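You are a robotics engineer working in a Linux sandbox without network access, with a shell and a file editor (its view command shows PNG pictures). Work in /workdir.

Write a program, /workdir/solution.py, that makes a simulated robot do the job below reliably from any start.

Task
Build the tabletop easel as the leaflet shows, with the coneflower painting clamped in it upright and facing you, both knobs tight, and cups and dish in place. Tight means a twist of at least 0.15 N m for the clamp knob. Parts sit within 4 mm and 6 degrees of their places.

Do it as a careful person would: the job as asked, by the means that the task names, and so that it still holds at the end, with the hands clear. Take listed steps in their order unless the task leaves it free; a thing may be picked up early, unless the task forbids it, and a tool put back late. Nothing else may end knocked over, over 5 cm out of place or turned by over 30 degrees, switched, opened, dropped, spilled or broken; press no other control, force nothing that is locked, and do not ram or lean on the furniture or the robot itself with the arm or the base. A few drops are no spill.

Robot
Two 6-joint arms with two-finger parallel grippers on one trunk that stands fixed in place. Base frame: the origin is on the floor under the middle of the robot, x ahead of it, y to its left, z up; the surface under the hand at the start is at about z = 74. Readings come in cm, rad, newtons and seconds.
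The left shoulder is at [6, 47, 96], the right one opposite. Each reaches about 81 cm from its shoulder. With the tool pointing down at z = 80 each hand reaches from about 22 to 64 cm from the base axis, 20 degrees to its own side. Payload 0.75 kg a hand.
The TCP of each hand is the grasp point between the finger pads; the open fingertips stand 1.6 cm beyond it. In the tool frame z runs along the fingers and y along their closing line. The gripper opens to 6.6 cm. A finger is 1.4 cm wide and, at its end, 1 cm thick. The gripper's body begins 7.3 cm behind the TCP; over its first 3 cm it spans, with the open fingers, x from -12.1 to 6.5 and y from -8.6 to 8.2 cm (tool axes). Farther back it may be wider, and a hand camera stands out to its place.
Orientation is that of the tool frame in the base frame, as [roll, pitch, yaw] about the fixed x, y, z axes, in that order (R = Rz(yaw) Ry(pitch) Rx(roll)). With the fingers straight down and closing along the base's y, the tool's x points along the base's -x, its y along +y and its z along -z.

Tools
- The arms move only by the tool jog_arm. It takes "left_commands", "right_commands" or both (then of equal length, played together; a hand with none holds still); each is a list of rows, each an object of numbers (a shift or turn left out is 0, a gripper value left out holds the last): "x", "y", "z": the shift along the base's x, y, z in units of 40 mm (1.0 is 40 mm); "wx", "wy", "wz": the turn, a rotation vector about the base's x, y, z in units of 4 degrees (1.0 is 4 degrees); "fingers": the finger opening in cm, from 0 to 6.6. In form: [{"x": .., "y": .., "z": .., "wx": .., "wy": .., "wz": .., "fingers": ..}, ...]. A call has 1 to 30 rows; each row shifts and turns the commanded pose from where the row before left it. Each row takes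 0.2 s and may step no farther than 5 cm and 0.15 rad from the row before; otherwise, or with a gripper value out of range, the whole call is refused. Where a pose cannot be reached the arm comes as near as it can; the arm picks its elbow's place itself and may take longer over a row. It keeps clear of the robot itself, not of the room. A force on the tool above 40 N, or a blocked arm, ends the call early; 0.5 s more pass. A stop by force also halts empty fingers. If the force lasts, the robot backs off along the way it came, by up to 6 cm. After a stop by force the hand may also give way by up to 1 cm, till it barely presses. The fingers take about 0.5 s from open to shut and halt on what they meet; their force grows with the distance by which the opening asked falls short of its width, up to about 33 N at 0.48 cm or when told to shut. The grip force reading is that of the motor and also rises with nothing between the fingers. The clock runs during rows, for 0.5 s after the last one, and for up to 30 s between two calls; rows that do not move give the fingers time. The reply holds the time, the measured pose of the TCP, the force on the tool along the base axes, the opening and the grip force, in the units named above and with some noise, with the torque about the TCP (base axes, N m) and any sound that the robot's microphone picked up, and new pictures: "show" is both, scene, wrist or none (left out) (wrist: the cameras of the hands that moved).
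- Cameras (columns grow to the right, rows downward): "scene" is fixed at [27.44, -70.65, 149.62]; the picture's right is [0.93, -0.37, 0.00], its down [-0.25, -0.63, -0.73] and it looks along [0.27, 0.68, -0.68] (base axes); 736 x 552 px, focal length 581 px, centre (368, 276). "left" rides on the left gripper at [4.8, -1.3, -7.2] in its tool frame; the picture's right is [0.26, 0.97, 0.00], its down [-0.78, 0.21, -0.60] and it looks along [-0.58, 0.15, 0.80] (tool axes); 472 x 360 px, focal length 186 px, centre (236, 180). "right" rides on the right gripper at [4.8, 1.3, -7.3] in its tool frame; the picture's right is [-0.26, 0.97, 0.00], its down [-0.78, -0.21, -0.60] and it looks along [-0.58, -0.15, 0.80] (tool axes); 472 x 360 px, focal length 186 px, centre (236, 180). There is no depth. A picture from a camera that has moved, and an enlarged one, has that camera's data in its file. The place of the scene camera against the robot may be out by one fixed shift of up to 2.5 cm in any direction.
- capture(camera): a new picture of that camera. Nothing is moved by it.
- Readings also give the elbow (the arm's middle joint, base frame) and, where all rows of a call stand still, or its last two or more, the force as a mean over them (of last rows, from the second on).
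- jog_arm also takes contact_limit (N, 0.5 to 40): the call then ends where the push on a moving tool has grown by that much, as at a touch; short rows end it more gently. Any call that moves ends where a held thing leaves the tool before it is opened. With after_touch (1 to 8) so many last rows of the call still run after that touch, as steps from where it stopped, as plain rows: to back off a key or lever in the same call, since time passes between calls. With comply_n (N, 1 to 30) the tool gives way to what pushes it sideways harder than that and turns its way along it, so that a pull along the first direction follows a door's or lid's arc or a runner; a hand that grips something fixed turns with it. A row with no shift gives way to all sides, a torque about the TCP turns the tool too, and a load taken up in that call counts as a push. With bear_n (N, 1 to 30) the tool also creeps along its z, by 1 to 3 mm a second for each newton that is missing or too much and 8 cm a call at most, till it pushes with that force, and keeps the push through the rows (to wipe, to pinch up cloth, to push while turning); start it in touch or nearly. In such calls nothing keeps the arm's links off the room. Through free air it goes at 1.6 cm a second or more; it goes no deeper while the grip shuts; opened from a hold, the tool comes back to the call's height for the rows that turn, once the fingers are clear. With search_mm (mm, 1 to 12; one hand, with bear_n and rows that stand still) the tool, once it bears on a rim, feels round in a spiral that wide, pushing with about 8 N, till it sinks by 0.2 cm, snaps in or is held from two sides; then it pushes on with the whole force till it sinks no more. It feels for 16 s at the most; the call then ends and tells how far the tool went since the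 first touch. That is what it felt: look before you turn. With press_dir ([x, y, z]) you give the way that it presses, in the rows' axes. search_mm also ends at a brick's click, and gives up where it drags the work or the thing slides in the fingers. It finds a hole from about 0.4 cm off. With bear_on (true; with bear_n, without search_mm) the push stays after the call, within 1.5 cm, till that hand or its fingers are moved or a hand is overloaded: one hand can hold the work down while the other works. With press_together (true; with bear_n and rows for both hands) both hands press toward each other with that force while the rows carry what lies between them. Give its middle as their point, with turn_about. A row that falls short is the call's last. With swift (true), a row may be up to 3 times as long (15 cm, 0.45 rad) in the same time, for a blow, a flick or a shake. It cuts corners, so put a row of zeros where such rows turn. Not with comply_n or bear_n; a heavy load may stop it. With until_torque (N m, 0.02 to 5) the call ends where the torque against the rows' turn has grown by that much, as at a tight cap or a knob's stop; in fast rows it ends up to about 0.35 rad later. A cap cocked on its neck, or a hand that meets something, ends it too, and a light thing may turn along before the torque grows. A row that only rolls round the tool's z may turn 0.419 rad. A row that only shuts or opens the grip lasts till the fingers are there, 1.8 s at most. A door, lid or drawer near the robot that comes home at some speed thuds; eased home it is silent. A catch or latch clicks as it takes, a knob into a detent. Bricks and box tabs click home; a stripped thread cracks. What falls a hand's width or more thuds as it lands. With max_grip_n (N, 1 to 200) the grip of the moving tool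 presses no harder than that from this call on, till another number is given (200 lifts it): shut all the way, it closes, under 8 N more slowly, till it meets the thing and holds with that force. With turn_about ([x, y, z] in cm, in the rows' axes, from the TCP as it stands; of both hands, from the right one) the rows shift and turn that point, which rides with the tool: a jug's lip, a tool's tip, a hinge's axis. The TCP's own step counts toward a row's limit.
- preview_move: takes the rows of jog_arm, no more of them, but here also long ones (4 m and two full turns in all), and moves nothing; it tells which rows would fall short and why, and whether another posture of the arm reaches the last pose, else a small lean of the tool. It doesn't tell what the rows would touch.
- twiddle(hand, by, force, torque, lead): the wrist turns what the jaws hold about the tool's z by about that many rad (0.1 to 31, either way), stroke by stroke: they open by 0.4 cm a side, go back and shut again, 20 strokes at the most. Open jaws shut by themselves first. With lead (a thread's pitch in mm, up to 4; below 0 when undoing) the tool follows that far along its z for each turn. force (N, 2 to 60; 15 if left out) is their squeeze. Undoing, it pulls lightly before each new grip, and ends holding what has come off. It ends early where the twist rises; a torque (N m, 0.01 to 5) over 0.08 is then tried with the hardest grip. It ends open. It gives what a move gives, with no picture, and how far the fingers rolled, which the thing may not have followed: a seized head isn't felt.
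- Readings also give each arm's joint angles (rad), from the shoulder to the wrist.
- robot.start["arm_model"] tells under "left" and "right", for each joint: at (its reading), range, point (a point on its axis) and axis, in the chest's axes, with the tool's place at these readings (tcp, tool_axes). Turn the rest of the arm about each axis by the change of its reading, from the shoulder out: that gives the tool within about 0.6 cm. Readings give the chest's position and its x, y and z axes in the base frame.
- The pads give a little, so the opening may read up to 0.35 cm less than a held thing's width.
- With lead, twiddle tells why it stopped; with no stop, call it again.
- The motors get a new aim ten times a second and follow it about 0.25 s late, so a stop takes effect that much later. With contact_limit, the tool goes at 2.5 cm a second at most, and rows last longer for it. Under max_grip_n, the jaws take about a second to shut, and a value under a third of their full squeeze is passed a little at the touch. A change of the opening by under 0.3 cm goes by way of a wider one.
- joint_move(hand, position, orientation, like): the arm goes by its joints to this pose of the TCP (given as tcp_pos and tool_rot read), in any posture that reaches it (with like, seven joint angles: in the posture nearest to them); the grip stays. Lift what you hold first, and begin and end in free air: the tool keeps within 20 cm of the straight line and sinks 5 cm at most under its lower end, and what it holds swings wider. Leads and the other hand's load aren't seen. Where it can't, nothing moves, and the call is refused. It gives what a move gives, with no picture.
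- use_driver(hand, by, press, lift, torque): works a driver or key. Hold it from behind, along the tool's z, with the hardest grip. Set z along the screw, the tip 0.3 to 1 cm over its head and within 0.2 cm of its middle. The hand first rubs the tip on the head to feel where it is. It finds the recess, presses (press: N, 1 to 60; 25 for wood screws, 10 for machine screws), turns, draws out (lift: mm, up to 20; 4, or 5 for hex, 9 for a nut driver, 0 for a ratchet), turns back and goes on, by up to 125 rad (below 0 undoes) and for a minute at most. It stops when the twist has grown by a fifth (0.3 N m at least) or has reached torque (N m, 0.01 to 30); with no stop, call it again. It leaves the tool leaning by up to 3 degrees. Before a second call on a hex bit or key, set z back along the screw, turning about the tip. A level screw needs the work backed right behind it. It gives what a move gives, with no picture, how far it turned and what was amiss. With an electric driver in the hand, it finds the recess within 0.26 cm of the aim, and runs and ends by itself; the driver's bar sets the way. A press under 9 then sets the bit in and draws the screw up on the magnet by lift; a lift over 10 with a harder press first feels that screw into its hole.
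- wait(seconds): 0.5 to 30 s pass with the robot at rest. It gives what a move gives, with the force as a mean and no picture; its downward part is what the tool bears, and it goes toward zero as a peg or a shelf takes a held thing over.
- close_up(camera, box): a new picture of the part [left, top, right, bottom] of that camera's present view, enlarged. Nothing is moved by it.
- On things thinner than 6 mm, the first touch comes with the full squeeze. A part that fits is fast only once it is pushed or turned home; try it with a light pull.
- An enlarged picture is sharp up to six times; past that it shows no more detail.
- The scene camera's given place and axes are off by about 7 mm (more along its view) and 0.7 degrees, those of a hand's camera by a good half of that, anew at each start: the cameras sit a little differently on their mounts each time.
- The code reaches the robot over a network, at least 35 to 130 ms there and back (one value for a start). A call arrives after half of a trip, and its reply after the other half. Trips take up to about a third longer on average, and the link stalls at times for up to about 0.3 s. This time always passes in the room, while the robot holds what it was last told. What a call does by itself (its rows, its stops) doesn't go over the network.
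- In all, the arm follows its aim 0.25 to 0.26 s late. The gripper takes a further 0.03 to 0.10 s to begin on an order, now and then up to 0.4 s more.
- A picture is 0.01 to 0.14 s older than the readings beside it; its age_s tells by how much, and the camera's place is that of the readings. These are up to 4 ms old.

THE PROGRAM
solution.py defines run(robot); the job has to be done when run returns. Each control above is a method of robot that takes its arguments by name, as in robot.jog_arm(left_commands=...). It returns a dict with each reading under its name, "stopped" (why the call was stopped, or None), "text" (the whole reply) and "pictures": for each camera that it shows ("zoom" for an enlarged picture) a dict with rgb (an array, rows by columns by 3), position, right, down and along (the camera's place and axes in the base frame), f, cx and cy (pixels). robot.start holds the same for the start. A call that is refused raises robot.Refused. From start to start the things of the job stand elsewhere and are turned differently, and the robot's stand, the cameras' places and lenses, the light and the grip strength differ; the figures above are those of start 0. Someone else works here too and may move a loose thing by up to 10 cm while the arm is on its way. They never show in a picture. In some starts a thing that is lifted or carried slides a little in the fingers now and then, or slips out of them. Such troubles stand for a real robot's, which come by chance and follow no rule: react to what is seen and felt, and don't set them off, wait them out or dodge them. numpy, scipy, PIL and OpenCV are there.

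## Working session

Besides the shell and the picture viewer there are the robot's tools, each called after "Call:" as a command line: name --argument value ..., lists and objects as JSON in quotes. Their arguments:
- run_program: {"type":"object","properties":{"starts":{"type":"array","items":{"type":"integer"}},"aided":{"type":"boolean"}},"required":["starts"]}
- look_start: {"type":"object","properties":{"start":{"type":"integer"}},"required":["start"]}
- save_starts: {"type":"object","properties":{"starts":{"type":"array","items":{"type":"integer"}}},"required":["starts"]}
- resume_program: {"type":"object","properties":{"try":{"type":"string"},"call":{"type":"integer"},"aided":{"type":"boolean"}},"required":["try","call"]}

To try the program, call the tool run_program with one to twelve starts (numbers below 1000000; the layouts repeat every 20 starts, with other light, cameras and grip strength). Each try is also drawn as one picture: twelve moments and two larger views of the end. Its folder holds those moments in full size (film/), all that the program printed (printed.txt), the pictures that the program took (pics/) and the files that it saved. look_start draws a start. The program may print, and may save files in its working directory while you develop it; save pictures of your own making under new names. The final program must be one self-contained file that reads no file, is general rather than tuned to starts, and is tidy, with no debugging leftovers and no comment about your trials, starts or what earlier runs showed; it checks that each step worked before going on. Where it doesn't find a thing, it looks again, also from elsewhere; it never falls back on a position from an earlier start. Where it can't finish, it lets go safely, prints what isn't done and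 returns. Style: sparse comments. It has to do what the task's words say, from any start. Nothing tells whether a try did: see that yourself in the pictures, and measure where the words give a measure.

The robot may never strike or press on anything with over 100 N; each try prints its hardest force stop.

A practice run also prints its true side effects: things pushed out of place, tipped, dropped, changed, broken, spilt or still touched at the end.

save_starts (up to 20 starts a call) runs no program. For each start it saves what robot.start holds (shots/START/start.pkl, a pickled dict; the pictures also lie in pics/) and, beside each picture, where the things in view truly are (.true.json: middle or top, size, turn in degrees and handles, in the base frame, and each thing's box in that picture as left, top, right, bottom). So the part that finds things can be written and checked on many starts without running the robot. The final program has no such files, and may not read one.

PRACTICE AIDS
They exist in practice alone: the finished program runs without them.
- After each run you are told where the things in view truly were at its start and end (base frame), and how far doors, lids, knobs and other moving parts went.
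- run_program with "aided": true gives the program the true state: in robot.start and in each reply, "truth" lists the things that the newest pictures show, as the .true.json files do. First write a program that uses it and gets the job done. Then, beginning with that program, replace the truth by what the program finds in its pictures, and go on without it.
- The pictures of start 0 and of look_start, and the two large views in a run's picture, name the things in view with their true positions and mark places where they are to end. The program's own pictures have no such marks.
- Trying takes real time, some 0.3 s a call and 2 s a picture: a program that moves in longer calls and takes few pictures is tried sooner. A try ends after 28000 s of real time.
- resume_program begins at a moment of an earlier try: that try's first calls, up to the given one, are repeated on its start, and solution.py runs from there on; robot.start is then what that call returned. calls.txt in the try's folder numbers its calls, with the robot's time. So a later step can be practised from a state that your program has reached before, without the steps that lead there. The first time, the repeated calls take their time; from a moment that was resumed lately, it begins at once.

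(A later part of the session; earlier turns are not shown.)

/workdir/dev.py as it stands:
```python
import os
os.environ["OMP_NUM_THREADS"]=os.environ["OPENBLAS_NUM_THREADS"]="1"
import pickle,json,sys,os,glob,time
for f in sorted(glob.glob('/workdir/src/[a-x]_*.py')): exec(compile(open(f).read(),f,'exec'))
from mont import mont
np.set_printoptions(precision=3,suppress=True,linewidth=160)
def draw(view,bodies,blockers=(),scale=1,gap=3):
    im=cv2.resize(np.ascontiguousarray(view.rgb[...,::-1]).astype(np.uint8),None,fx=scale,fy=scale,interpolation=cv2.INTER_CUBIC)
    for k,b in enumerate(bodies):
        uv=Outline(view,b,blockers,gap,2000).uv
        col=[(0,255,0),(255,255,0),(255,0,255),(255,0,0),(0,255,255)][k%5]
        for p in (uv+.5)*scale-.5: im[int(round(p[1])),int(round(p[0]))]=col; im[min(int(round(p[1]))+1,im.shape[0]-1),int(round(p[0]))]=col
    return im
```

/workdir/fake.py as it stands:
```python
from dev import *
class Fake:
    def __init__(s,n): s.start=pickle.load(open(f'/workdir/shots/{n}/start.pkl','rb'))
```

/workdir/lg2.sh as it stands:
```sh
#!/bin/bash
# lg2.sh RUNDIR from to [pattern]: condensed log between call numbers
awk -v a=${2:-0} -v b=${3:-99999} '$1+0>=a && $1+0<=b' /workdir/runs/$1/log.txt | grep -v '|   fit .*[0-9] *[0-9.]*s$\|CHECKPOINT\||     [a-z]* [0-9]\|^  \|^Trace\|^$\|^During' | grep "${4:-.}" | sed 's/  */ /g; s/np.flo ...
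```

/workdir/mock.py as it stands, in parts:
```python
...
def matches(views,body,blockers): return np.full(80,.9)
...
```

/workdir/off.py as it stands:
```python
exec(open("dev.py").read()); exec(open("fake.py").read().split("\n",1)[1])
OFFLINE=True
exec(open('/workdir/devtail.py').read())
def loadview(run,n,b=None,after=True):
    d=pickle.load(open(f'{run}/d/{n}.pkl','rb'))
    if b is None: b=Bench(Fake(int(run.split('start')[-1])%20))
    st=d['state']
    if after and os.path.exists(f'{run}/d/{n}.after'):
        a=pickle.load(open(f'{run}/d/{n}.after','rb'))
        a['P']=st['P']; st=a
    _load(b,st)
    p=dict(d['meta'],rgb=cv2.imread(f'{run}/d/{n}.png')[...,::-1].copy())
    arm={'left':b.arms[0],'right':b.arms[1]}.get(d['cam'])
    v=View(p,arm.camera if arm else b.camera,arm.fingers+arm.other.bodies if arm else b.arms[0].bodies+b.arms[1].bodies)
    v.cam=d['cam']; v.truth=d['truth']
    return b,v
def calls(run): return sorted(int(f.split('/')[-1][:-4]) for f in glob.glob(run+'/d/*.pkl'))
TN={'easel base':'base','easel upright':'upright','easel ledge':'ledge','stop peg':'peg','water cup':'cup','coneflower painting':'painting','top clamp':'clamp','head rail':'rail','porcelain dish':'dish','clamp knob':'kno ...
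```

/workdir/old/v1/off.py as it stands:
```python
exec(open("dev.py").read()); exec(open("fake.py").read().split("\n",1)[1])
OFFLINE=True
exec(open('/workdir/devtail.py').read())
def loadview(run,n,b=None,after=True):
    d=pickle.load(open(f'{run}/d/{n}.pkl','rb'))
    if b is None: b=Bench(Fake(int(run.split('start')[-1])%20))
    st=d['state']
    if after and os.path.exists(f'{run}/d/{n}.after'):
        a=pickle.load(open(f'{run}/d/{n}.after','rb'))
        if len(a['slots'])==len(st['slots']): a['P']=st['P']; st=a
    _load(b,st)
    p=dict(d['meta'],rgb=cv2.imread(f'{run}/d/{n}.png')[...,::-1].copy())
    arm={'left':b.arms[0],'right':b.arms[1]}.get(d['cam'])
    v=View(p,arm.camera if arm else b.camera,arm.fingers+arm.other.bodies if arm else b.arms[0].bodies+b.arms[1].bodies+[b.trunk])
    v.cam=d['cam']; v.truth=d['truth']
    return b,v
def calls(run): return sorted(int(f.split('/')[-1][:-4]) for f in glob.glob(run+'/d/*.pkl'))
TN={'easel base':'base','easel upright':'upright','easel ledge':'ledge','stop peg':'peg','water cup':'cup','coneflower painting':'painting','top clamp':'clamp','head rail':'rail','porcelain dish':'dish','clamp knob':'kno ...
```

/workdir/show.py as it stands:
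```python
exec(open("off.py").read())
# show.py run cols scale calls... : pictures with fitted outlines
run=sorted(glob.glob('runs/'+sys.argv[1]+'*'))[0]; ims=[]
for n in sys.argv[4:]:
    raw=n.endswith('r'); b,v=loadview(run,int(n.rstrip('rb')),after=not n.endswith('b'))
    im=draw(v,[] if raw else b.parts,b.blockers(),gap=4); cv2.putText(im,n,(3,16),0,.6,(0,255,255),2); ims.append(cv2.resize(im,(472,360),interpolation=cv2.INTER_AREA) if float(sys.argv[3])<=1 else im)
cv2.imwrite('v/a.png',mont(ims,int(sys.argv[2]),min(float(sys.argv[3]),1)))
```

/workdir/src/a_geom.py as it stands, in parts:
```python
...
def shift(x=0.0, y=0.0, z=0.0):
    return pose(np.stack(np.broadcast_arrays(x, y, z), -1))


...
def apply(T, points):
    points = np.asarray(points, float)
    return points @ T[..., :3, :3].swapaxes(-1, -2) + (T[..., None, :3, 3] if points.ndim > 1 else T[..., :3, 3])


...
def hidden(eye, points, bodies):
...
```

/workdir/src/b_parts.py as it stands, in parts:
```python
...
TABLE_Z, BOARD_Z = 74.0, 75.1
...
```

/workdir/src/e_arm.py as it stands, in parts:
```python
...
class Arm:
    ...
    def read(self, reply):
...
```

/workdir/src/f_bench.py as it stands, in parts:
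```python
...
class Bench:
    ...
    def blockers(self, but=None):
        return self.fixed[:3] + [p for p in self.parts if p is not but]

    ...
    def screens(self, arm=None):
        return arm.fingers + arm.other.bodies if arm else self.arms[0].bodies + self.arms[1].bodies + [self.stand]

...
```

Call:
run_program --starts '[1027,1039,1028,1029,1030,1031,1032,1034,1037,1038]'

```text
start 1027: the program ran to its end; ended at 1404 s after 479 calls; force stops 2, the hardest at 42 N; side effects: none; picture: runs/035_start1027/film.png
truly, at the start (base frame, cm): easel base middle [39.8, 7.2, 78.3], turned -89.0 degrees; easel upright middle [43.2, 27.2, 76.6], turned -89.0 degrees; stop peg middle [53.2, -3.3, 76.8], turned -163.0 degrees; water cup middle [61.2, 25.2, 76.9], turned 145.0 degrees; easel upright middle [43.3, 22.2, 76.6], turned -89.0 degrees; stop peg middle [57.8, 8.4, 76.8], turned 109.0 degrees; water cup middle [62.6, 43.9, 76.4], turned 145.0 degrees; easel ledge middle [35.3, -20.9, 76.2], turned -90.0 degrees; coneflower painting middle [38.6, 39.9, 76.7], turned -89.0 degrees; top clamp middle [43.1, -16.2, 76.7], turned -89.0 degrees; head rail middle [57.3, -11.1, 75.7], turned 12.0 degrees; porcelain dish middle [63.8, -22.7, 75.8], turned -140.0 degrees; clamp knob middle [58.9, 13.5, 75.9], turned 109.0 degrees; clamp knob middle [53.5, 9.9, 75.9], turned -115.0 degrees; easel board middle [45.5, 7.4, 75.6], turned -89.0 degrees
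truly, at the end (base frame, cm): easel base middle [42.5, 2.8, 78.3], turned -102.0 degrees; easel upright middle [43.2, 27.2, 76.6], turned -89.0 degrees; stop peg middle [53.2, -3.3, 76.8], turned -163.0 degrees; water cup middle [61.2, 25.2, 76.9], turned 145.0 degrees; easel upright middle [43.3, 22.2, 76.6], turned -89.0 degrees; stop peg middle [57.8, 8.4, 76.8], turned 109.0 degrees; water cup middle [62.6, 43.9, 76.4], turned 145.0 degrees; easel ledge middle [35.3, -20.9, 76.2], turned -90.0 degrees; coneflower painting middle [38.6, 39.9, 76.7], turned -89.0 degrees; top clamp middle [42.9, -17.2, 76.7], turned -88.0 degrees; head rail middle [57.3, -11.1, 75.7], turned 12.0 degrees; clamp knob middle [58.9, 13.5, 75.9], turned 109.0 degrees; clamp knob middle [55.2, 8.9, 75.9], turned -99.0 degrees
CAPPED

start 1039: the program ran to its end; ended at 922 s after 562 calls; force stops 0; side effects: none; picture: runs/035_start1039/film.png
truly, at the start (base frame, cm): easel base middle [39.8, 9.0, 78.3], turned -90.0 degrees; easel upright middle [43.7, 28.9, 76.6], turned -90.0 degrees; stop peg middle [62.4, -11.2, 75.7], turned 174.0 degrees; water cup middle [53.3, 14.5, 76.9], turned 84.0 degrees; easel upright middle [43.7, 23.9, 76.6], turned -90.0 degrees; stop peg middle [46.3, 33.9, 76.8], turned 69.0 degrees; water cup middle [64.0, 22.8, 76.3], turned 124.0 degrees; easel ledge middle [33.7, -15.0, 76.2], turned 112.0 degrees; coneflower painting middle [47.8, 55.8, 74.8], turned 3.0 degrees; top clamp middle [42.5, -14.5, 76.7], turned -90.0 degrees; head rail middle [49.5, -14.5, 75.7], turned -90.0 degrees; porcelain dish middle [65.9, -17.1, 75.5], turned -158.0 degrees; clamp knob middle [60.6, -4.8, 75.9], turned 78.0 degrees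; clamp knob middle [66.3, -6.7, 74.8], turned -156.0 degrees; easel board middle [45.5, 9.0, 75.6], turned -90.0 degrees
truly, at the end (base frame, cm): easel base middle [40.1, 9.0, 78.3], turned -90.0 degrees; easel upright middle [44.8, 3.5, 89.8], turned -90.0 degrees; water cup middle [54.6, 39.1, 76.9], turned 56.0 degrees; easel upright middle [44.9, 14.4, 89.8], turned -90.0 degrees; water cup middle [64.1, 22.8, 76.3], turned 123.0 degrees; easel ledge middle [42.9, 9.0, 85.8], turned -90.0 degrees; coneflower painting middle [44.2, 8.9, 91.6], turned -91.0 degrees; top clamp middle [42.5, -14.5, 76.7], turned -90.0 degrees; head rail middle [49.5, -14.5, 75.7], turned -90.0 degrees; porcelain dish middle [66.0, -16.9, 75.4], turned -157.0 degrees; clamp knob middle [60.6, -4.8, 75.9], turned 78.0 degrees; clamp knob middle [66.3, -6.7, 74.8], turned -156.0 degrees
done

start 1028: the program ran to its end; ended at 910 s after 575 calls; force stops 0; side effects: none; picture: runs/035_start1028/film.png
truly, at the start (base frame, cm): easel base middle [39.8, -1.0, 78.3], turned -90.0 degrees; easel upright middle [43.7, 18.9, 76.6], turned -90.0 degrees; stop peg middle [43.6, -14.2, 76.8], turned 72.0 degrees; water cup middle [59.2, 42.2, 76.5], turned 174.0 degrees; easel upright middle [43.7, 13.9, 76.6], turned -90.0 degrees; stop peg middle [61.9, 13.5, 76.8], turned -48.0 degrees; water cup middle [34.4, 39.1, 76.9], turned 29.0 degrees; easel ledge middle [34.3, -31.2, 76.2], turned -80.0 degrees; coneflower painting middle [47.9, 42.9, 75.1], turned 72.0 degrees; top clamp middle [51.8, -32.5, 75.9], turned 74.0 degrees; head rail middle [72.0, -23.5, 74.6], turned -146.0 degrees; porcelain dish middle [35.4, -16.9, 76.0], turned 49.0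 degrees; clamp knob middle [54.7, -2.4, 75.9], turned 160.0 degrees; clamp knob middle [63.5, -4.7, 74.8], turned 117.0 degrees; easel board middle [45.5, -1.0, 75.6], turned -90.0 degrees; tabletop easel leaflet middle [74.7, 32.5, 87.3], turned -90.0 degrees
truly, at the end (base frame, cm): easel base middle [39.7, -1.2, 78.3], turned -90.0 degrees; easel upright middle [44.5, -6.7, 89.8], turned -90.0 degrees; water cup middle [59.2, 42.0, 76.4], turned 172.0 degrees; easel upright middle [44.5, 4.3, 89.8], turned -90.0 degrees; water cup middle [34.4, 38.9, 76.9], turned 29.0 degrees; easel ledge middle [42.6, -1.3, 85.8], turned -90.0 degrees; coneflower painting middle [43.9, -1.4, 91.6], turned -89.0 degrees; top clamp middle [51.4, -32.8, 75.9], turned 74.0 degrees; head rail middle [72.0, -23.5, 74.6], turned -146.0 degrees; porcelain dish middle [35.1, -17.1, 76.0], turned 49.0 degrees; clamp knob middle [48.3, 25.5, 75.9], turned 102.0 degrees; clamp knob middle [42.5, -24.8, 76.3], turned -90.0 degrees
done

start 1029: the program ran to its end; ended at 806 s after 592 calls; force stops 0; side effects: none; picture: runs/035_start1029/film.png
truly, at the start (base frame, cm): easel base middle [39.8, 9.0, 78.3], turned -90.0 degrees; easel upright middle [43.7, 28.9, 76.6], turned -90.0 degrees; stop peg middle [60.4, -4.2, 76.8], turned 169.0 degrees; water cup middle [59.8, 48.6, 76.9], turned -90.0 degrees; easel upright middle [43.7, 23.9, 76.6], turned -90.0 degrees; stop peg middle [44.1, -10.7, 76.8], turned -89.0 degrees; water cup middle [51.3, 38.0, 76.9], turned 176.0 degrees; easel ledge middle [32.4, -14.5, 76.2], turned -90.0 degrees; coneflower painting middle [39.5, 41.7, 76.7], turned -90.0 degrees; top clamp middle [46.9, -22.6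, 75.9], turned -68.0 degrees; head rail middle [61.9, -16.3, 75.7], turned -89.0 degrees; porcelain dish middle [54.3, -4.3, 76.0], turned -70.0 degrees; clamp knob middle [59.7, 31.8, 75.9], turned -70.0 degrees; clamp knob middle [65.8, 10.2, 74.8], turned -23.0 degrees; easel board middle [45.5, 9.0, 75.6], turned -90.0 degrees
truly, at the end (base frame, cm): easel base middle [39.9, 9.1, 78.3], turned -90.0 degrees; easel upright middle [44.7, 3.6, 89.8], turned -90.0 degrees; water cup middle [59.8, 48.6, 76.9], turned -90.0 degrees; easel upright middle [44.7, 14.6, 89.8], turned -90.0 degrees; water cup middle [51.3, 38.0, 76.9], turned 176.0 degrees; easel ledge middle [42.8, 9.0, 85.8], turned -90.0 degrees; coneflower painting middle [44.1, 9.2, 91.6], turned -89.0 degrees; top clamp middle [46.9, -22.6, 75.9], turned -68.0 degrees; head rail middle [61.9, -16.3, 75.7], turned -89.0 degrees; porcelain dish middle [54.3, -4.3, 76.0], turned -70.0 degrees; clamp knob middle [59.7, 31.8, 75.9], turned -70.0 degrees; clamp knob middle [65.8, 10.2, 74.8], turned -23.0 degrees
done

start 1030: the program ran to its end; ended at 886 s after 610 calls; force stops 0; side effects: none; picture: runs/035_start1030/film.png
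truly, at the start (base frame, cm): easel base middle [41.2, -2.0, 78.3], turned 176.0 degrees; easel upright middle [43.7, 18.9, 76.6], turned -90.0 degrees; stop peg middle [28.2, 18.0, 75.7], turned 113.0 degrees; water cup middle [50.1, 30.6, 76.9], turned -45.0 degrees; easel upright middle [43.7, 13.9, 76.6], turned -90.0 degrees; stop peg middle [60.6, 14.6, 76.8], turned 72.0 degrees; water cup middle [63.2, 9.3, 76.5], turned 121.0 degrees; easel ledge middle [32.4, -24.5, 76.2], turned -90.0 degrees; coneflower painting middle [39.5, 31.7, 76.7], turned -90.0 degrees; top clamp middle [42.5, -24.5, 76.7], turned -90.0 degrees; head rail middle [54.9, -31.3, 75.7], turned -168.0 degrees; porcelain dish middle [66.8, -20.3, 74.9], turned 74.0 degrees; clamp knob middle [30.5, 23.1, 75.9], turned -169.0 degrees; clamp knob middle [47.7, -18.9, 75.9], turned -154.0 degrees; easel board middle [45.5, -1.0, 75.6], turned -90.0 degrees
truly, at the end (base frame, cm): easel base middle [40.6, -0.9, 78.3], turned -91.0 degrees; easel upright middle [45.3, -6.4, 89.8], turned -91.0 degrees; water cup middle [50.1, 30.6, 76.9], turned -45.0 degrees; easel upright middle [45.4, 4.5, 89.8], turned -91.0 degrees; water cup middle [63.3, 9.3, 76.5], turned 121.0 degrees; easel ledge middle [43.4, -1.0, 85.8], turned -91.0 degrees; coneflower painting middle [44.6, -0.9, 91.6], turned -89.0 degrees; top clamp middle [39.8, -24.6, 76.5], turned -110.0 degrees; head rail middle [54.9, -31.3, 75.7], turned -168.0 degrees; porcelain dish middle [66.8, -20.3, 74.9], turned 74.0 degrees; clamp knob middle [30.5, 23.1, 75.9], turned -169.0 degrees; clamp knob middle [47.7, -18.9, 75.9], turned -154.0 degrees
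done

start 1031: the program ran to its end; ended at 1085 s after 655 calls; force stops 0; side effects: none; picture: runs/035_start1031/film.png
truly, at the start (base frame, cm): easel base middle [37.9, -3.3, 78.3], turned -176.0 degrees; easel upright middle [43.7, 18.9, 76.6], turned -90.0 degrees; stop peg middle [51.3, 28.5, 76.8], turned 150.0 degrees; water cup middle [61.7, 40.4, 76.9], turned 85.0 degrees; easel upright middle [43.7, 13.9, 76.6], turned -90.0 degrees; stop peg middle [62.8, -28.7, 75.7], turned -45.0 degrees; water cup middle [60.6, 34.3, 76.9], turned -11.0 degrees; easel ledge middle [32.4, -24.5, 76.2], turned -90.0 degrees; coneflower painting middle [39.5, 31.7, 76.7], turned -90.0 degrees; top clamp middle [40.5, -32.8, 76.6], turned -92.0 degrees; head rail middle [49.5, -24.5, 75.7], turned -90.0 degrees; porcelain dish middle [57.1, -10.1, 76.0], turned 109.0 degrees; clamp knob middle [63.5, 8.4, 74.8], turned -24.0 degrees; clamp knob middle [57.7, 0.2, 75.9], turned 179.0 degrees; easel board middle [45.5, -1.0, 75.6], turned -90.0 degrees
truly, at the end (base frame, cm): easel base middle [40.1, -1.1, 78.3], turned -90.0 degrees; easel upright middle [44.9, -6.6, 89.8], turned -90.0 degrees; water cup middle [61.5, 40.5, 76.9], turned 85.0 degrees; easel upright middle [44.9, 4.4, 89.8], turned -90.0 degrees; water cup middle [60.5, 34.3, 76.9], turned -10.0 degrees; easel ledge middle [43.0, -1.2, 85.8], turned -90.0 degrees; coneflower painting middle [44.2, -1.0, 91.6], turned -89.0 degrees; top clamp middle [40.4, -32.8, 76.6], turned -92.0 degrees; head rail middle [49.4, -24.5, 75.7], turned -90.0 degrees; porcelain dish middle [57.5, -14.6, 76.0], turned 90.0 degrees; clamp knob middle [48.5, 36.1, 75.9], turned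 -108.0 degrees; clamp knob middle [57.9, 25.9, 75.9], turned -111.0 degrees
done

start 1032: the program ran to its end; ended at 956 s after 593 calls; force stops 0; side effects: none; picture: runs/035_start1032/film.png
truly, at the start (base frame, cm): easel base middle [39.9, -1.0, 78.3], turned -90.0 degrees; easel upright middle [43.7, 18.9, 76.6], turned -90.0 degrees; stop peg middle [56.5, 5.8, 76.8], turned -60.0 degrees; water cup middle [51.3, 45.0, 75.8], turned -64.0 degrees; easel upright middle [43.7, 13.9, 76.6], turned -90.0 degrees; stop peg middle [52.5, 2.5, 76.8], turned -19.0 degrees; water cup middle [61.1, 26.1, 76.9], turned -93.0 degrees; easel ledge middle [32.4, -24.5, 76.2], turned -90.0 degrees; coneflower painting middle [39.5, 31.7, 76.7], turned -90.0 degrees; top clamp middle [43.1, -28.4, 76.6], turned -100.0 degrees; head rail middle [49.5, -24.5, 75.7], turned -90.0 degrees; porcelain dish middle [64.4, -17.9, 74.9], turned 92.0 degrees; clamp knob middle [55.4, -20.9, 75.9], turned -92.0 degrees; clamp knob middle [63.2, -29.1, 75.0], turned -152.0 degrees; easel board middle [45.5, -1.0, 75.6], turned -90.0 degrees
truly, at the end (base frame, cm): easel base middle [40.0, -1.1, 78.3], turned -91.0 degrees; easel upright middle [44.8, -6.6, 89.8], turned -91.0 degrees; water cup middle [51.3, 45.0, 75.8], turned -64.0 degrees; easel upright middle [44.9, 4.4, 89.8], turned -91.0 degrees; water cup middle [61.1, 26.1, 76.9], turned -93.0 degrees; easel ledge middle [42.9, -1.1, 85.8], turned -91.0 degrees; coneflower painting middle [44.1, -1.0, 91.6], turned -89.0 degrees; top clamp middle [43.1, -28.4, 76.6], turned -100.0 degrees; head rail middle [49.5, -24.5, 75.7], turned -90.0 degrees; porcelain dish middle [64.4,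 -17.9, 74.9], turned 92.0 degrees; clamp knob middle [55.4, -20.9, 75.9], turned -92.0 degrees; clamp knob middle [63.2, -29.1, 75.0], turned -152.0 degrees
done

start 1034: the program ran to its end; ended at 1372 s after 821 calls; force stops 0; side effects: none; picture: runs/035_start1034/film.png
truly, at the start (base frame, cm): easel base middle [39.9, -1.0, 78.3], turned -90.0 degrees; easel upright middle [43.7, 18.9, 76.6], turned -90.0 degrees; stop peg middle [65.2, 27.8, 75.7], turned -175.0 degrees; water cup middle [63.3, 17.4, 76.5], turned 77.0 degrees; easel upright middle [43.7, 13.9, 76.6], turned -90.0 degrees; stop peg middle [64.0, -16.0, 75.7], turned 70.0 degrees; water cup middle [50.7, 29.3, 76.9], turned 79.0 degrees; easel ledge middle [32.2, -30.3, 76.2], turned 65.0 degrees; coneflower painting middle [50.6, 42.1, 75.2], turned 95.0 degrees; top clamp middle [42.5, -24.5, 76.7], turned -90.0 degrees; head rail middle [65.8, -32.0, 74.6], turned 87.0 degrees; porcelain dish middle [67.4, -8.0, 74.9], turned 57.0 degrees; clamp knob middle [26.9, -0.1, 74.8], turned -157.0 degrees; clamp knob middle [64.2, 5.4, 75.2], turned -93.0 degrees; easel board middle [45.5, -1.0, 75.6], turned -90.0 degrees
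truly, at the end (base frame, cm): easel base middle [40.0, -1.0, 78.3], turned -90.0 degrees; easel upright middle [44.8, -6.5, 89.8], turned -90.0 degrees; water cup middle [63.4, 17.4, 76.4], turned 77.0 degrees; easel upright middle [44.7, 4.5, 89.8], turned -90.0 degrees; water cup middle [50.7, 29.3, 76.9], turned 79.0 degrees; easel ledge middle [42.8, -1.0, 85.8], turned -90.0 degrees; coneflower painting middle [51.6, 49.3, 74.2], turned 90.0 degrees; top clamp middle [42.5, -24.5, 76.7], turned -90.0 degrees; head rail middle [65.8, -32.0, 74.6], turned 87.0 degrees; porcelain dish middle [67.4, -8.0, 74.9], turned 57.0 degrees; clamp knob middle [26.9, -0.1, 74.8], turned -157.0 degrees; clamp knob middle [32.0, 24.5, 76.3], turned 135.0 degrees; tabletop easel leaflet middle [78.4, 36.2, 87.3], turned -90.0 degrees
EXC             ~~~~~^^^^^^^^^^^^^^^
  File "solution.py", line 3050, in trial
    for _ in range(6): b.persist(b.next_step)
                       ~~~~~~~~~^^^^^^^^^^^^^
  File "solution.py", line 2902, in persist
    raise Stuck(reason)
<run_path>.Stuck: the painting can be neither gripped nor pushed

start 1037: the program ran to its end; ended at 967 s after 628 calls; force stops 1, the hardest at 41 N; side effects: none; picture: runs/035_start1037/film.png
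truly, at the start (base frame, cm): easel base middle [38.9, 4.3, 78.3], turned -90.0 degrees; easel upright middle [42.6, 24.2, 76.6], turned -90.0 degrees; stop peg middle [59.5, -18.2, 76.8], turned 120.0 degrees; water cup middle [58.7, 39.7, 76.9], turned 84.0 degrees; easel upright middle [42.6, 19.2, 76.6], turned -90.0 degrees; stop peg middle [40.1, 31.1, 76.8], turned 158.0 degrees; water cup middle [60.1, 25.7, 76.9], turned 175.0 degrees; easel ledge middle [31.6, -19.3, 76.2], turned -90.0 degrees; coneflower painting middle [43.8, 47.1, 75.2], turned -41.0 degrees; top clamp middle [41.7, -19.2, 76.7], turned -90.0 degrees; head rail middle [51.4, -20.5, 75.7], turned -119.0 degrees; porcelain dish middle [64.8, -4.1, 75.5], turned -143.0 degrees; clamp knob middle [65.5, 32.8, 74.8], turned 176.0 degrees; clamp knob middle [54.2, -6.7, 75.9], turned 112.0 degrees; easel board middle [44.5, 4.3, 75.6], turned -90.0 degrees
truly, at the end (base frame, cm): easel base middle [39.0, 4.4, 78.3], turned -89.0 degrees; easel upright middle [43.8, -1.0, 89.8], turned -89.0 degrees; water cup middle [58.7, 39.7, 76.9], turned 84.0 degrees; easel upright middle [43.6, 10.0, 89.8], turned -89.0 degrees; water cup middle [60.1, 25.7, 76.9], turned 175.0 degrees; easel ledge middle [41.8, 4.5, 85.8], turned -89.0 degrees; coneflower painting middle [43.1, 4.4, 91.6], turned -90.0 degrees; top clamp middle [41.7, -19.2, 76.7], turned -90.0 degrees; head rail middle [51.4, -20.5, 75.7], turned -119.0 degrees; porcelain dish middle [64.8, -4.1, 75.5], turned -143.0 degrees; clamp knob middle [65.5, 32.8, 74.8], turned 176.0 degrees; clamp knob middle [54.2, -6.7, 75.9], turned 112.0 degrees
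done

start 1038: the program ran to its end; ended at 211 s after 95 calls; force stops 0; side effects: none; picture: runs/035_start1038/film.png
truly, at the start (base frame, cm): easel base middle [38.3, 8.2, 78.3], turned 10.0 degrees; easel upright middle [43.7, 28.9, 76.6], turned -90.0 degrees; water cup middle [59.7, 37.9, 76.9], turned -38.0 degrees; easel upright middle [43.7, 23.9, 76.6], turned -90.0 degrees; stop peg middle [61.4, -14.0, 76.8], turned 59.0 degrees; water cup middle [65.2, 13.2, 75.8], turned -167.0 degrees; easel ledge middle [32.4, -14.5, 76.2], turned -90.0 degrees; coneflower painting middle [50.2, 54.9, 75.0], turned -97.0 degrees; top clamp middle [39.6, -20.5, 75.9], turned 90.0 degrees; head rail middle [50.0, -17.8, 75.7], turned -101.0 degrees; porcelain dish middle [64.7, -5.0, 75.5], turned -127.0 degrees; clamp knob middle [55.0, 10.3, 75.9], turned 112.0 degrees; clamp knob middle [54.3, -3.3, 75.9], turned -30.0 degrees; easel board middle [45.5, 9.0, 75.6], turned -90.0 degrees; tabletop easel leaflet middle [76.5, 42.0, 87.3], turned -91.0 degrees
truly, at the end (base frame, cm): easel base middle [40.3, 8.9, 78.3], turned -87.0 degrees; easel upright middle [43.7, 28.9, 76.6], turned -90.0 degrees; stop peg middle [58.8, 24.3, 76.8], turned 141.0 degrees; water cup middle [59.7, 37.9, 76.9], turned -38.0 degrees; easel upright middle [43.7, 23.9, 76.6], turned -90.0 degrees; stop peg middle [61.4, -14.0, 76.8], turned 59.0 degrees; water cup middle [65.2, 13.2, 75.8], turned -167.0 degrees; easel ledge middle [32.5, -14.5, 76.2], turned -90.0 degrees; coneflower painting middle [50.2, 54.9, 75.0], turned -97.0 degrees; top clamp middle [39.6, -20.5, 75.9], turned 90.0 degrees; head rail middle [50.0, -17.8, 75.7], turned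 -101.0 degrees; porcelain dish middle [64.7, -5.0, 75.5], turned -127.0 degrees; clamp knob middle [56.0, 9.4, 75.9], turned 137.0 degrees; clamp knob middle [54.3, -3.3, 75.9], turned -30.0 degrees
    return ufunc.reduce(obj, axis, dtype, out, **passkwargs)
           ~~~~~~~~~~~~^^^^^^^^^^^^^^^^^^^^^^^^^^^^^^^^^^^^^
ValueError: zero-size array to reduction operation minimum which has no identity
```

```bash
cd /workdir; tail -32 runs/035_start1038/log.txt | cut -c1-170; echo ======; W=150 ./lg2.sh 035_start1027 0 99999 | grep -v 'flower\|adopted' | head -60
```

```text
95 210|   fit [92, 93, 94, 95] peg 0.90 n68 moved 0.01 0.9  0.03s
95 210| Traceback (most recent call last):
  File "solution.py", line 3032, in guarded
    try: f()
         ~^^
  File "solution.py", line 3052, in <lambda>
    def run(robot): guarded(lambda:trial(_Robot(robot)))
                                   ~~~~~^^^^^^^^^^^^^^^
  File "solution.py", line 3049, in trial
    with contextlib.suppress(Stuck): b.persist(b.make_room)
                                     ~~~~~~~~~^^^^^^^^^^^^^
  File "solution.py", line 2895, in persist
    return action(*arguments)
  File "solution.py", line 2606, in make_room
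    self.free(part)
    ~~~~~~~~~^^^^^^
  File "solution.py", line 2578, in free
    if self.ease(part) < np.inf and attempt > 1:
       ~~~~~~~~~^^^^^^
  File "solution.py", line 1727, in ease
    return min(np.min(cost + holds.cost[:, None]) for cost, _ in picks.values())
  File "solution.py", line 1727, in <genexpr>
    return min(np.min(cost + holds.cost[:, None]) for cost, _ in picks.values())
               ~~~~~~^^^^^^^^^^^^^^^^^^^^^^^^^^^^
    return _wrapreduction(a, np.minimum, 'min', axis, None, out,
                          keepdims=keepdims, initial=initial, where=where)
    return ufunc.reduce(obj, axis, dtype, out, **passkwargs)
           ~~~~~~~~~~~~^^^^^^^^^^^^^^^^^^^^^^^^^^^^^^^^^^^^^
ValueError: zero-size array to reduction operation minimum which has no identity

======
5 14| BOARD 0.63 [47. -8.1] 0.38 [46.3 9.4] 0.29 [46.3 5.9] 0.60 [47. -4.6]
301 963| SITE 15.603704293713948 5.439684918015149
303 969| STOP stopped in row 5 (left hand): the force on the tool passed its limit at 40 N (the readings are from after the stop); the commanded pose 
303 969| MISHAP stopped in row 5 (left hand): the force on the tool passed its limit at 40 N (the readings are from after the stop); the commanded pos
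398 1212| SITE 12.419037460471623 3.2500412146518802
400 1220| STOP stopped in row 6 (left hand): the force on the tool passed its limit at 42 N (the readings are from after the stop); the commanded pose
400 1220| MISHAP stopped in row 6 (left hand): the force on the tool passed its limit at 42 N (the readings are from after the stop); the commanded po
479 1404| CAPPED
```

```bash
cd /workdir; W=170 ./lg2.sh 035_start1034 0 99999 'painting\|hover\|shoved\|touch\|gap\|MISHAP' | grep -v 'flower' | awk '$1>380' | head -60; for s in 1039 1028 1029 1030 1031 1032 1037; do echo == $s; W=120 ./lg2.sh 035_start$s 0 99999 'BOARD\|REST painting\|MISHAP\|FORCED'; done
```

```text
435 726| MISHAP the peg does not go in
513 834| gap 5.05 for 5.10
528 862| gap 5.06 for 5.10
579 927| STEP painting 0
586 945| adopted painting 0.86 1.00 
586 945| SHOVE painting 14.7 left 6.2 [ 5.15 43.16 0.07 5.37 40.57 0.2 ]
590 965| adopted painting 0.96 1.00 
590 965| SHOVE painting 18.2 left 6.2 [ 6.17 50.12 -0.91 6.17 47.52 0.18]
594 985| adopted painting 0.96 1.00 
602 999| hover [0.13 0.05 0.11] [ 8.4 3.4 -4.9]
607 1005| MISHAP the painting has gone
613 1017| adopted painting 0.85 1.00 
614 1017| STEP painting 0
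618 1026| adopted painting 0.90 1.00 
618 1026| MISHAP the painting can be neither gripped nor pushed
653 1082| STEP painting 0
657 1086| adopted painting 0.90 1.00 
657 1086| MISHAP the painting can be neither gripped nor pushed
664 1105| STEP painting 0
668 1111| adopted painting 0.95 1.00 
668 1111| MISHAP the painting can be neither gripped nor pushed
704 1166| STEP painting 0
708 1172| adopted painting 0.94 1.00 
708 1172| MISHAP the painting can be neither gripped nor pushed
715 1192| STEP painting 0
719 1197| adopted painting 0.89 1.00 
719 1197| MISHAP the painting can be neither gripped nor pushed
755 1253| STEP painting 0
759 1258| adopted painting 0.93 1.00 
759 1258| MISHAP the painting can be neither gripped nor pushed
766 1279| STEP painting 0
770 1284| adopted painting 0.92 1.00 
770 1284| MISHAP the painting can be neither gripped nor pushed
806 1341| STEP painting 0
810 1346| adopted painting 0.92 1.00 
810 1346| MISHAP the painting can be neither gripped nor pushed
817 1366| STEP painting 0
821 1372| adopted painting 0.92 1.00 
821 1372| MISHAP the painting can be neither gripped nor pushed
<run_path>.Stuck: the painting can be neither gripped nor pushed
== 1039
4 8| BOARD 0.69 [46.3 10.8] 0.64 [42.8 10.8] 0.64 [46.3 14.3] 0.63 [44.9 8. ]
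558 905| REST painting [ 0.1 -0.07 0.03 0.22 4.87 -0.82]
== 1028
4 8| BOARD 0.76 [44.9 1. ] 0.68 [41.4 1.7] 0.70 [44.9 4.5] 0.69 [44.9 -2.5]
43 106| MISHAP the knob is not where it was
509 825| FORCED off 1.0
514 829| REST painting [ 0.15 1.64 0.16 -0.07 3.18 -0.17]
514 829| MISHAP the painting is not home
573 898| REST painting [-0.13 -0.18 0.11 -0.2 4.98 -0.68]
== 1029
5 12| BOARD 0.53 [41.4 10.1] 0.54 [44.2 8.7] 0.41 [43.5 0.3] 0.40 [43.5 3.8]
521 709| FORCED off 1.0
526 712| REST painting [-0. 0.99 0.05 0.09 5.05 0.84]
526 712| MISHAP the painting is not home
590 793| REST painting [-0.38 0.03 0.12 -0.3 6.36 -1.46]
== 1030
6 15| BOARD 0.60 [47. -2.5] 0.54 [43.5 -2.5] 0.56 [48.4 0.3] 0.55 [47. 7.3]
536 783| FORCED off 1.0
541 786| REST painting [-0.01 1.6 -0.1 0.87 4.38 1.04]
541 786| MISHAP the painting is not home
606 868| REST painting [ 0.03 0.06 0.07 -0.01 5.03 1.26]
== 1031
7 21| BOARD 0.66 [42.8 -2.5] 0.61 [45.6 -1.1] 0.47 [33. -2.5] 0.62 [42.8 1. ]
563 978| FORCED off 1.0
568 981| REST painting [-0.18 0.82 0.05 -0.13 4.87 -0.4 ]
568 981| MISHAP the painting is not home
653 1074| REST painting [0.05 0.05 0.08 0.16 3.6 1.01]
== 1032
4 10| BOARD 0.62 [46.3 -1.1] 0.58 [46.3 3.1] 0.53 [46.3 6.6] 0.33 [46.3 10.8]
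41 94| MISHAP no way was found to bring the peg to its place
49 120| MISHAP no way was found to bring the peg to its place
57 139| MISHAP no way was found to bring the peg to its place
65 153| MISHAP no way was found to bring the peg to its place
73 175| MISHAP no way was found to bring the peg to its place
81 190| MISHAP no way was found to bring the peg to its place
89 207| MISHAP no way was found to bring the peg to its place
97 228| MISHAP no way was found to bring the peg to its place
105 240| MISHAP no way was found to bring the peg to its place
113 253| MISHAP no way was found to bring the peg to its place
174 360| MISHAP stopped in row 1 (left hand): the held thing left the tool; the commanded pose is now the measured one
520 856| FORCED off 1.0
525 859| REST painting [-0. 1.49 0.07 0.16 -0.57 0.28]
525 859| MISHAP the painting is not home
590 942| REST painting [0.06 0.02 0.12 0.09 2.91 1.3 ]
== 1037
5 12| BOARD 0.69 [43.5 5.2] 0.64 [43.5 1.7] 0.63 [43.5 -1.8] 0.63 [40.7 3.8]
426 693| MISHAP stopped in row 9 (left hand): the force on the tool passed its limit at 41 N (the readings are from afte
510 811| FORCED off -1.0
515 814| REST painting [-0.09 -0.78 0.06 0.02 4.71 0.13]
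515 814| MISHAP the painting is not home
625 952| REST painting [ 0.2 -0.07 0.07 0.36 2.84 -1.16]
```

```bash
cd /workdir; sed -n '/def beginnings/,/def plan/p' src/g_handling.py; grep -n "def nudges" -A52 src/g_handling.py; W=170 ./lg2.sh 035_start1038 80 99 | head -12; python show.py 035_start1027 2 0.6 4 5 >/dev/null
```

```text
    def beginnings(self, part, T=None, more=()):
        """The holds that there are to begin with, and for each arm their costs and joint angles."""
        arm, holds = self.holder(part), all_holds(part.name)
        if arm:
            return Holds(part.name, inv(part.local)[None], [arm.width], [0]), {arm: (np.zeros((1, 1)), arm.q[None, None])}
        picks = {arm: self.approaches(arm, part, holds, T, more) for arm in self.arms}
        if min(cost.min() for cost, _ in picks.values()) == np.inf and part.name != 'painting':
            holds = all_holds(part.name, 5).askew(part.T if T is None else T, [arm.shoulder.T[:3, 3] for arm in self.arms])
            picks = {arm: self.approaches(arm, part, holds, T, more) for arm in self.arms}
        return holds, picks

    def push_tracks(self, part, T, way, length, ground):
        """Kinds of track on which the fingertips push a part from T that far along the ground, with their opening.
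        The painting is so thin that they stand on the ground behind it and push by opening."""
        across, corners, centre = np.cross(Z, way), apply(T, part.shape.corners), apply(T, part.shape.centre)
        along = (corners - centre) @ way
        rear, top = centre + along.min() * way, corners[along < along.min() + 0.5, 2].max()

        outs = [unit((centre - arm.shoulder.T[:3, 3]) * (1, 1, 0)) for arm in self.arms]
        far = np.concatenate([facing(leaning(out, np.arange(30, 56, 5)), np.cross(Z, out)) for out in outs])

        def tracks(R, ends, height, half):
            tips = box((-0.7, 0.7), (-half, half), (1.6,)) @ R.swapaxes(1, 2)
            toes = np.outer((tips @ way).max(1) * (half > 0), way) + np.outer(tips[..., 2].min(1), Z)
            toes += R[:, :, 2] * (1.6, 1.6, 0) - np.outer(1.6 * (R[:, :, 2] @ way) * (half > 0), way)
            T = pose(ends * (1, 1, 0) + height * Z - toes[:, None], R[:, None])
            return np.concatenate([T[:, :1] @ shift(z=-6), T, T[:, -1:] @ shift(z=-5)], 1)

        if part.name == 'painting':
            strip = rear + np.outer(np.linspace(-3.2 - length, 0.3 + length, 20), way)[:, None] + np.outer((-1, 0, 1), across)
            height, span = ground.height(strip).max(), np.ptp(corners[along < along.min() + 0.5, 2])
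            if height + 0.3 < top - (span - 0.4) / 2 < height + 1.9:
                R = np.concatenate([facing(leaning(across, np.arange(-30, 31, 10)), s * way) for s in SIDES])
                yield tracks(R, rear[None] - 1.5 * way, height + 0.1, 0), 2 * length + 1
            return
        gap, ends = np.clip(np.ptp(corners @ across) / 2 - 2, 0, 3), rear + np.outer((-1, length), way)
        R = np.concatenate([facing(leaning(way, np.arange(-45, 46, 15)), s * across) for s in SIDES])
        heights = np.linspace(corners[:, 2].min() + 0.35, min(top, corners[:, 2].min() + 1.8) - 0.3, 3)
        yield np.concatenate([tracks(R, ends, height, gap / 2 + 1) for height in heights]), gap
        yield np.concatenate([tracks(far, ends, height, 1) for height in heights]), 0
        if part.name == 'dish' and T[2, 2] > 0.8:
            yield tracks(far, centre + np.outer((0, length + 1), way), centre[2] + 0.15, 0), 0

    def push_options(self, part, T, way, length, ground):
        """The cost, arm, track, opening and joint angles of each way to push a part from T."""
        for tracks, gap in self.push_tracks(part, T, way, length, ground):
            for arm in self.arms:
                cost, q = arm.reach(tracks, gap, self.scenery(part), 0.05)
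                cost += 2 * (1 + tracks[:, 0, 2, 2]) + tracks[:, 1, 2, 3] - tracks[:, 1, 2, 3].min()
                if cost.min() < np.inf:
                    yield cost.min(), arm, tracks[cost.argmin()], gap, q[cost.argmin(), 0]

    def room_of(self, part, T, bodies):
        balls = part.shape.balls()
        return clearance(apply(T, balls[:, :3]), balls[:, 3], bodies)

    def pushed(self, part, T, way, ground):
        """The length of a short push that way from T and the part's pose after it; None if something stops it.
        A painting that meets the board's side turns square to it."""
        moved = pose(NUDGE * way) @ T
        both = np.array([T, moved])
        (here, rested), _ = ground.rest(PATTERNS[part.name], apply(both, part.shape.centre), both[:, :3, :3])
        if any(self.room_of(part, moved, [body]) < min(0.3, self.room_of(part, T, [body]) - 0.1) for body in (self.rests, self.base)):
            return None
        if (rested - here)[2, 3] < 0.45:
            level = ground.level(part.name, rested, drop=1.3)
            return NUDGE, rested if level is None else level
        corners, out = apply(T, part.shape.corners), -np.sign(way[1]) * self.board.T[:3, 1]
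        if part.name == 'painting' and way @ out < -0.7:
            lead = corners[np.argmin(corners @ out)]
            squared = pose(lead - out * ((lead - self.board.T[:3, 3]) @ out - 42.25), swing(way, -out)) @ pose(-lead) @ T
            return max(apply(squared - T, part.shape.centre) @ way, 0) + 0.55, squared

    def bumps(self, part, T):
        return self.room_of(part, T, [p for p in self.parts if p not in (part, self.base) and not p.placed]) < 0.2

    def pushes(self, part):
        """Options for pushing a part towards where it can be picked up: cost, arm, track, opening, angles, pose after it."""
        ground, havens = self.ground(), apply(self.board.T, box((0,), (-24, 24), (0,)))
        axes = [unit(a * (1, 1, 0)) for a in part.T[:3, :3].T if abs(a[2]) < 0.5]

        def away(T):
            return norm((apply(T, part.shape.centre) - havens)[:, :2], axis=1).min()

        for way in [s * axis for axis in ((self.board.T @ SPINS[:12:3])[:, :3, 0] if part.name in ROUND + ('dish',) else axes)
                    for s in SIDES]:
            T, toil = part.T, 0
            for length in np.arange(1, 7) * NUDGE:
                step = self.pushed(part, T, way, ground)
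                if step is None:
                    break
                T, toil = step[1], toil + 0.13 + self.bumps(part, step[1])
                options = list(self.push_options(part, part.T, way, length, ground))
                worth = min(30 + away(T) if away(T) < away(part.T) - 0.5 else np.inf, self.ease(part, T)) if options else 0
                for cost, *option in options:
                    yield cost + worth + toil, *option, T

    def nudges(self, part):
        """The like for the painting: the first push on the cheapest way to where a finger gets under it."""
        ground, G, count = self.ground(), all_holds(part.name).G[:, 0], itertools.count(1)
        ways = [s * unit(axis * (1, 1, 0)) for axis in part.T[:3, 1:3].T for s in SIDES]
        queue, seen = [(0, 0, False, [(None, 0, part.T)])], set()
        while queue and len(seen) < 400:
            cost, _, arrived, path = heapq.heappop(queue)
            way, length, T = path[-1]
            if arrived:
                leg = [step for step in path[1:3] if step[0] is path[1][0]]
                options = list(self.push_options(part, part.T, leg[0][0], sum(step[1] for step in leg), ground))
                if not options:
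                    leg, options = leg[:1], list(self.push_options(part, part.T, *leg[0][:2], ground))
                return [(cost + option[0], *option[1:], leg[-1][2]) for option in options]
            key = (*np.rint(apply(T - part.T, part.shape.centre) @ np.transpose(ways[::2]) / NUDGE), length < NUDGE)
            if key in seen or way is not None and not any(self.push_options(part, path[-2][2], way, length, ground)):
                continue
            seen.add(key)
            if way is not None and ground.level(part.name, T, 1.2) is not None and scoop(T, G, ground)[2].any():
                ease = self.ease(part, T)
                if ease < np.inf:
                    heapq.heappush(queue, (cost + ease, next(count), True, path))
            for onward in ways:
                step = self.pushed(part, T, onward, ground)
                if step:
                    on_board = np.max(42 - np.abs(apply(inv(self.board.T) @ step[1], part.shape.corners)[:, 1]))
                    toil = 0.6 + (onward is not way) + 1.5 * self.bumps(part, step[1]) + 2 * (on_board < 2)
                    heapq.heappush(queue, (cost + toil, next(count), False, path + [(onward, *step)]))
        return []

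    def sweep(self, stick, part):
        """The cost of the best way for an end of an upright to draw a part nearer, that way, and the part's pose after it."""
        near = min(self.arms, key=lambda arm: norm(arm.shoulder.T[:3, 3] - part.centre))
        inward, ground = unit((near.shoulder.T[:3, 3] - part.centre) * (1, 1, 0)), self.ground()

        def drawn(way):
            T = part.T
            for _ in range(4):
                T = (self.pushed(part, T, way, ground) or (0, T))[1]
            return way, T

        way, T = max(map(drawn, apply(turn(Z, np.arange(-75, 76, 15)), inward)), key=lambda end: end[1][:3, 3] @ inward)
        length = (apply(T, part.shape.centre) - part.centre) @ way
        rear = part.centre + np.min((part.corners - part.centre) @ way) * way
        tips = rear + np.outer((-3.2, -3.2, length - 1.2, length - 2.2), way)
        tips[:, 2] = ground.height(np.linspace(tips[1], tips[2], 12)).max() + np.array((5, 0.7, 0.7, 5))
        firsts, picks = self.beginnings(stick)

        def toil(sweep):
            direct = picks[near][0].min(1) + self.deliveries(near, stick, firsts, sweep)[0].min(1) if near in picks else np.inf
            return min(np.min(direct), self.deliveries(near, stick, all_holds('upright'), sweep)[0].min() + 10)

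        ends = ((EYE, 0), (shift(z=STUD - 0.3) @ turn(X, 180), 2))
        options = [(Sweep(pose(tips, facing(Z + slant * inward, np.cross(Z, way))) @ spin @ end), extra + 2 * slant)
                   for slant in (0.15, 0.35, 0.55) for spin in SPINS[::6] for end, extra in ends]
        return min([(toil(sweep) + extra if length > 1 else np.inf, sweep, T) for sweep, extra in options], key=first)

    def plan(self, part, place, aside=False, staged=0):
412:    def nudges(self, part):
413-        """The like for the painting: the first push on the cheapest way to where a finger gets under it."""
414-        ground, G, count = self.ground(), all_holds(part.name).G[:, 0], itertools.count(1)
415-        ways = [s * unit(axis * (1, 1, 0)) for axis in part.T[:3, 1:3].T for s in SIDES]
416-        queue, seen = [(0, 0, False, [(None, 0, part.T)])], set()
417-        while queue and len(seen) < 400:
418-            cost, _, arrived, path = heapq.heappop(queue)
419-            way, length, T = path[-1]
420-            if arrived:
421-                leg = [step for step in path[1:3] if step[0] is path[1][0]]
422-                options = list(self.push_options(part, part.T, leg[0][0], sum(step[1] for step in leg), ground))
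423-                if not options:
424-                    leg, options = leg[:1], list(self.push_options(part, part.T, *leg[0][:2], ground))
425-                return [(cost + option[0], *option[1:], leg[-1][2]) for option in options]
426-            key = (*np.rint(apply(T - part.T, part.shape.centre) @ np.transpose(ways[::2]) / NUDGE), length < NUDGE)
427-            if key in seen or way is not None and not any(self.push_options(part, path[-2][2], way, length, ground)):
428-                continue
429-            seen.add(key)
430-            if way is not None and ground.level(part.name, T, 1.2) is not None and scoop(T, G, ground)[2].any():
431-                ease = self.ease(part, T)
432-                if ease < np.inf:
433-                    heapq.heappush(queue, (cost + ease, next(count), True, path))
434-            for onward in ways:
435-                step = self.pushed(part, T, onward, ground)
436-                if step:
437-                    on_board = np.max(42 - np.abs(apply(inv(self.board.T) @ step[1], part.shape.corners)[:, 1]))
438-                    toil = 0.6 + (onward is not way) + 1.5 * self.bumps(part, step[1]) + 2 * (on_board < 2)
439-                    heapq.heappush(queue, (cost + toil, next(count), False, path + [(onward, *step)]))
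440-        return []
441-
442-    def sweep(self, stick, part):
443-        """The cost of the best way for an end of an upright to draw a part nearer, that way, and the part's pose after it."""
444-        near = min(self.arms, key=lambda arm: norm(arm.shoulder.T[:3, 3] - part.centre))
445-        inward, ground = unit((near.shoulder.T[:3, 3] - part.centre) * (1, 1, 0)), self.ground()
446-
447-        def drawn(way):
448-            T = part.T
449-            for _ in range(4):
450-                T = (self.pushed(part, T, way, ground) or (0, T))[1]
451-            return way, T
452-
453-        way, T = max(map(drawn, apply(turn(Z, np.arange(-75, 76, 15)), inward)), key=lambda end: end[1][:3, 3] @ inward)
454-        length = (apply(T, part.shape.centre) - part.centre) @ way
455-        rear = part.centre + np.min((part.corners - part.centre) @ way) * way
456-        tips = rear + np.outer((-3.2, -3.2, length - 1.2, length - 2.2), way)
457-        tips[:, 2] = ground.height(np.linspace(tips[1], tips[2], 12)).max() + np.array((5, 0.7, 0.7, 5))
458-        firsts, picks = self.beginnings(stick)
459-
460-        def toil(sweep):
461-            direct = picks[near][0].min(1) + self.deliveries(near, stick, firsts, sweep)[0].min(1) if near in picks else np.inf
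462-            return min(np.min(direct), self.deliveries(near, stick, all_holds('upright'), sweep)[0].min() + 10)
463-
464-        ends = ((EYE, 0), (shift(z=STUD - 0.3) @ turn(X, 180), 2))
81 194| closing, off by [ 0.01 -0.04 0.08] [ 1.4 -2.2 -4.8]
82 195| gap 3.58 for 3.57
90 204| adopted base 0.77 1.00 
95 210| Traceback (most recent call last):
```

View /workdir/v/a.png

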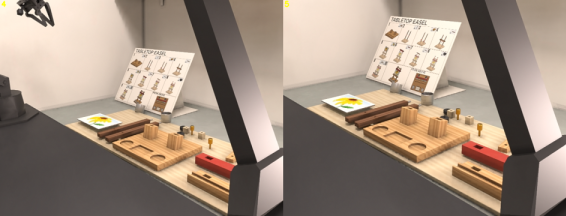

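```bash
cd /workdir; cat > t48.py <<'E'
exec(open('off.py').read())
log=lambda *a: None
b=None
for run in sorted(glob.glob('runs/035_*')+glob.glob('runs/034_*')):
    if run=='runs/034_start1027': continue
    L=[l for l in open(run+'/log.txt') if 'BOARD' in l][0]
    n=int(L.split()[0]); cs=[c for c in calls(run) if c<=n]; nx=[c for c in calls(run) if c>n][1]
    b,v=loadview(run,cs[-1],b,after=False)
    if v.cam=='scene': v.screens=b.screens()
    T=b.board.local
    b.board.local=shift(47,0,BOARD_Z)
    pts=apply(b.board.T,b.board.shape.P[::20]); eye=v.camera.T[:3,3]
    arm={'left':b.arms[0],'right':b.arms[1]}.get(v.cam)
    vis=np.mean(~hidden(eye,pts,b.screens(arm)))
    b2,v2=loadview(run,nx,None,after=False)
    b.board.local=b2.board.local; b.trunk.local=b2.trunk.local; b.camera.local=b2.camera.local
    m=matches([v],b.rests,b.blockers())
    print(run[5:],v.cam,'vis %.2f'%vis,'rests %.2f %d'%(m.mean(),len(m)),b.board.local[:2,3])
E
timeout 100 python t48.py 2>&1 | tail -22
```

```text
034_start1013 scene vis 0.92 rests 0.37 475 [50.5 -7.4]
034_start1016 scene vis 0.88 rests 0.33 425 [44.2  1. ]
034_start1020 scene vis 0.85 rests 0.35 479 [52.6 -6. ]
034_start1022 scene vis 0.83 rests 0.32 423 [51.2 -6.7]
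034_start1023 scene vis 1.00 rests 0.33 472 [46.3 -1.8]
034_start1024 scene vis 0.71 rests 0.28 355 [44.9 -1.1]
034_start1025 scene vis 0.93 rests 0.32 421 [44.9  2.4]
034_start1039 scene vis 0.81 rests 0.58 473 [46.3 11.5]
034_start1046 scene vis 1.00 rests 0.35 437 [47.   9.4]
035_start1027 scene vis 0.39 rests 0.34 286 [47.  -8.1]
035_start1028 scene vis 1.00 rests 0.57 436 [44.9  1. ]
035_start1029 left vis 0.81 rests 0.12 292 [44.2  8.7]
035_start1030 scene vis 1.00 rests 0.31 478 [47.  -2.5]
035_start1031 right vis 0.83 rests 0.18 201 [42.8 -2.5]
035_start1032 scene vis 1.00 rests 0.36 473 [46.3 -1.1]
035_start1034 scene vis 1.00 rests 0.51 462 [44.9 -1.8]
035_start1037 scene vis 1.00 rests 0.48 500 [43.5  5.2]
035_start1038 scene vis 1.00 rests 0.57 492 [46.3  7.3]
035_start1039 scene vis 0.85 rests 0.48 510 [46.3 10.8]
```

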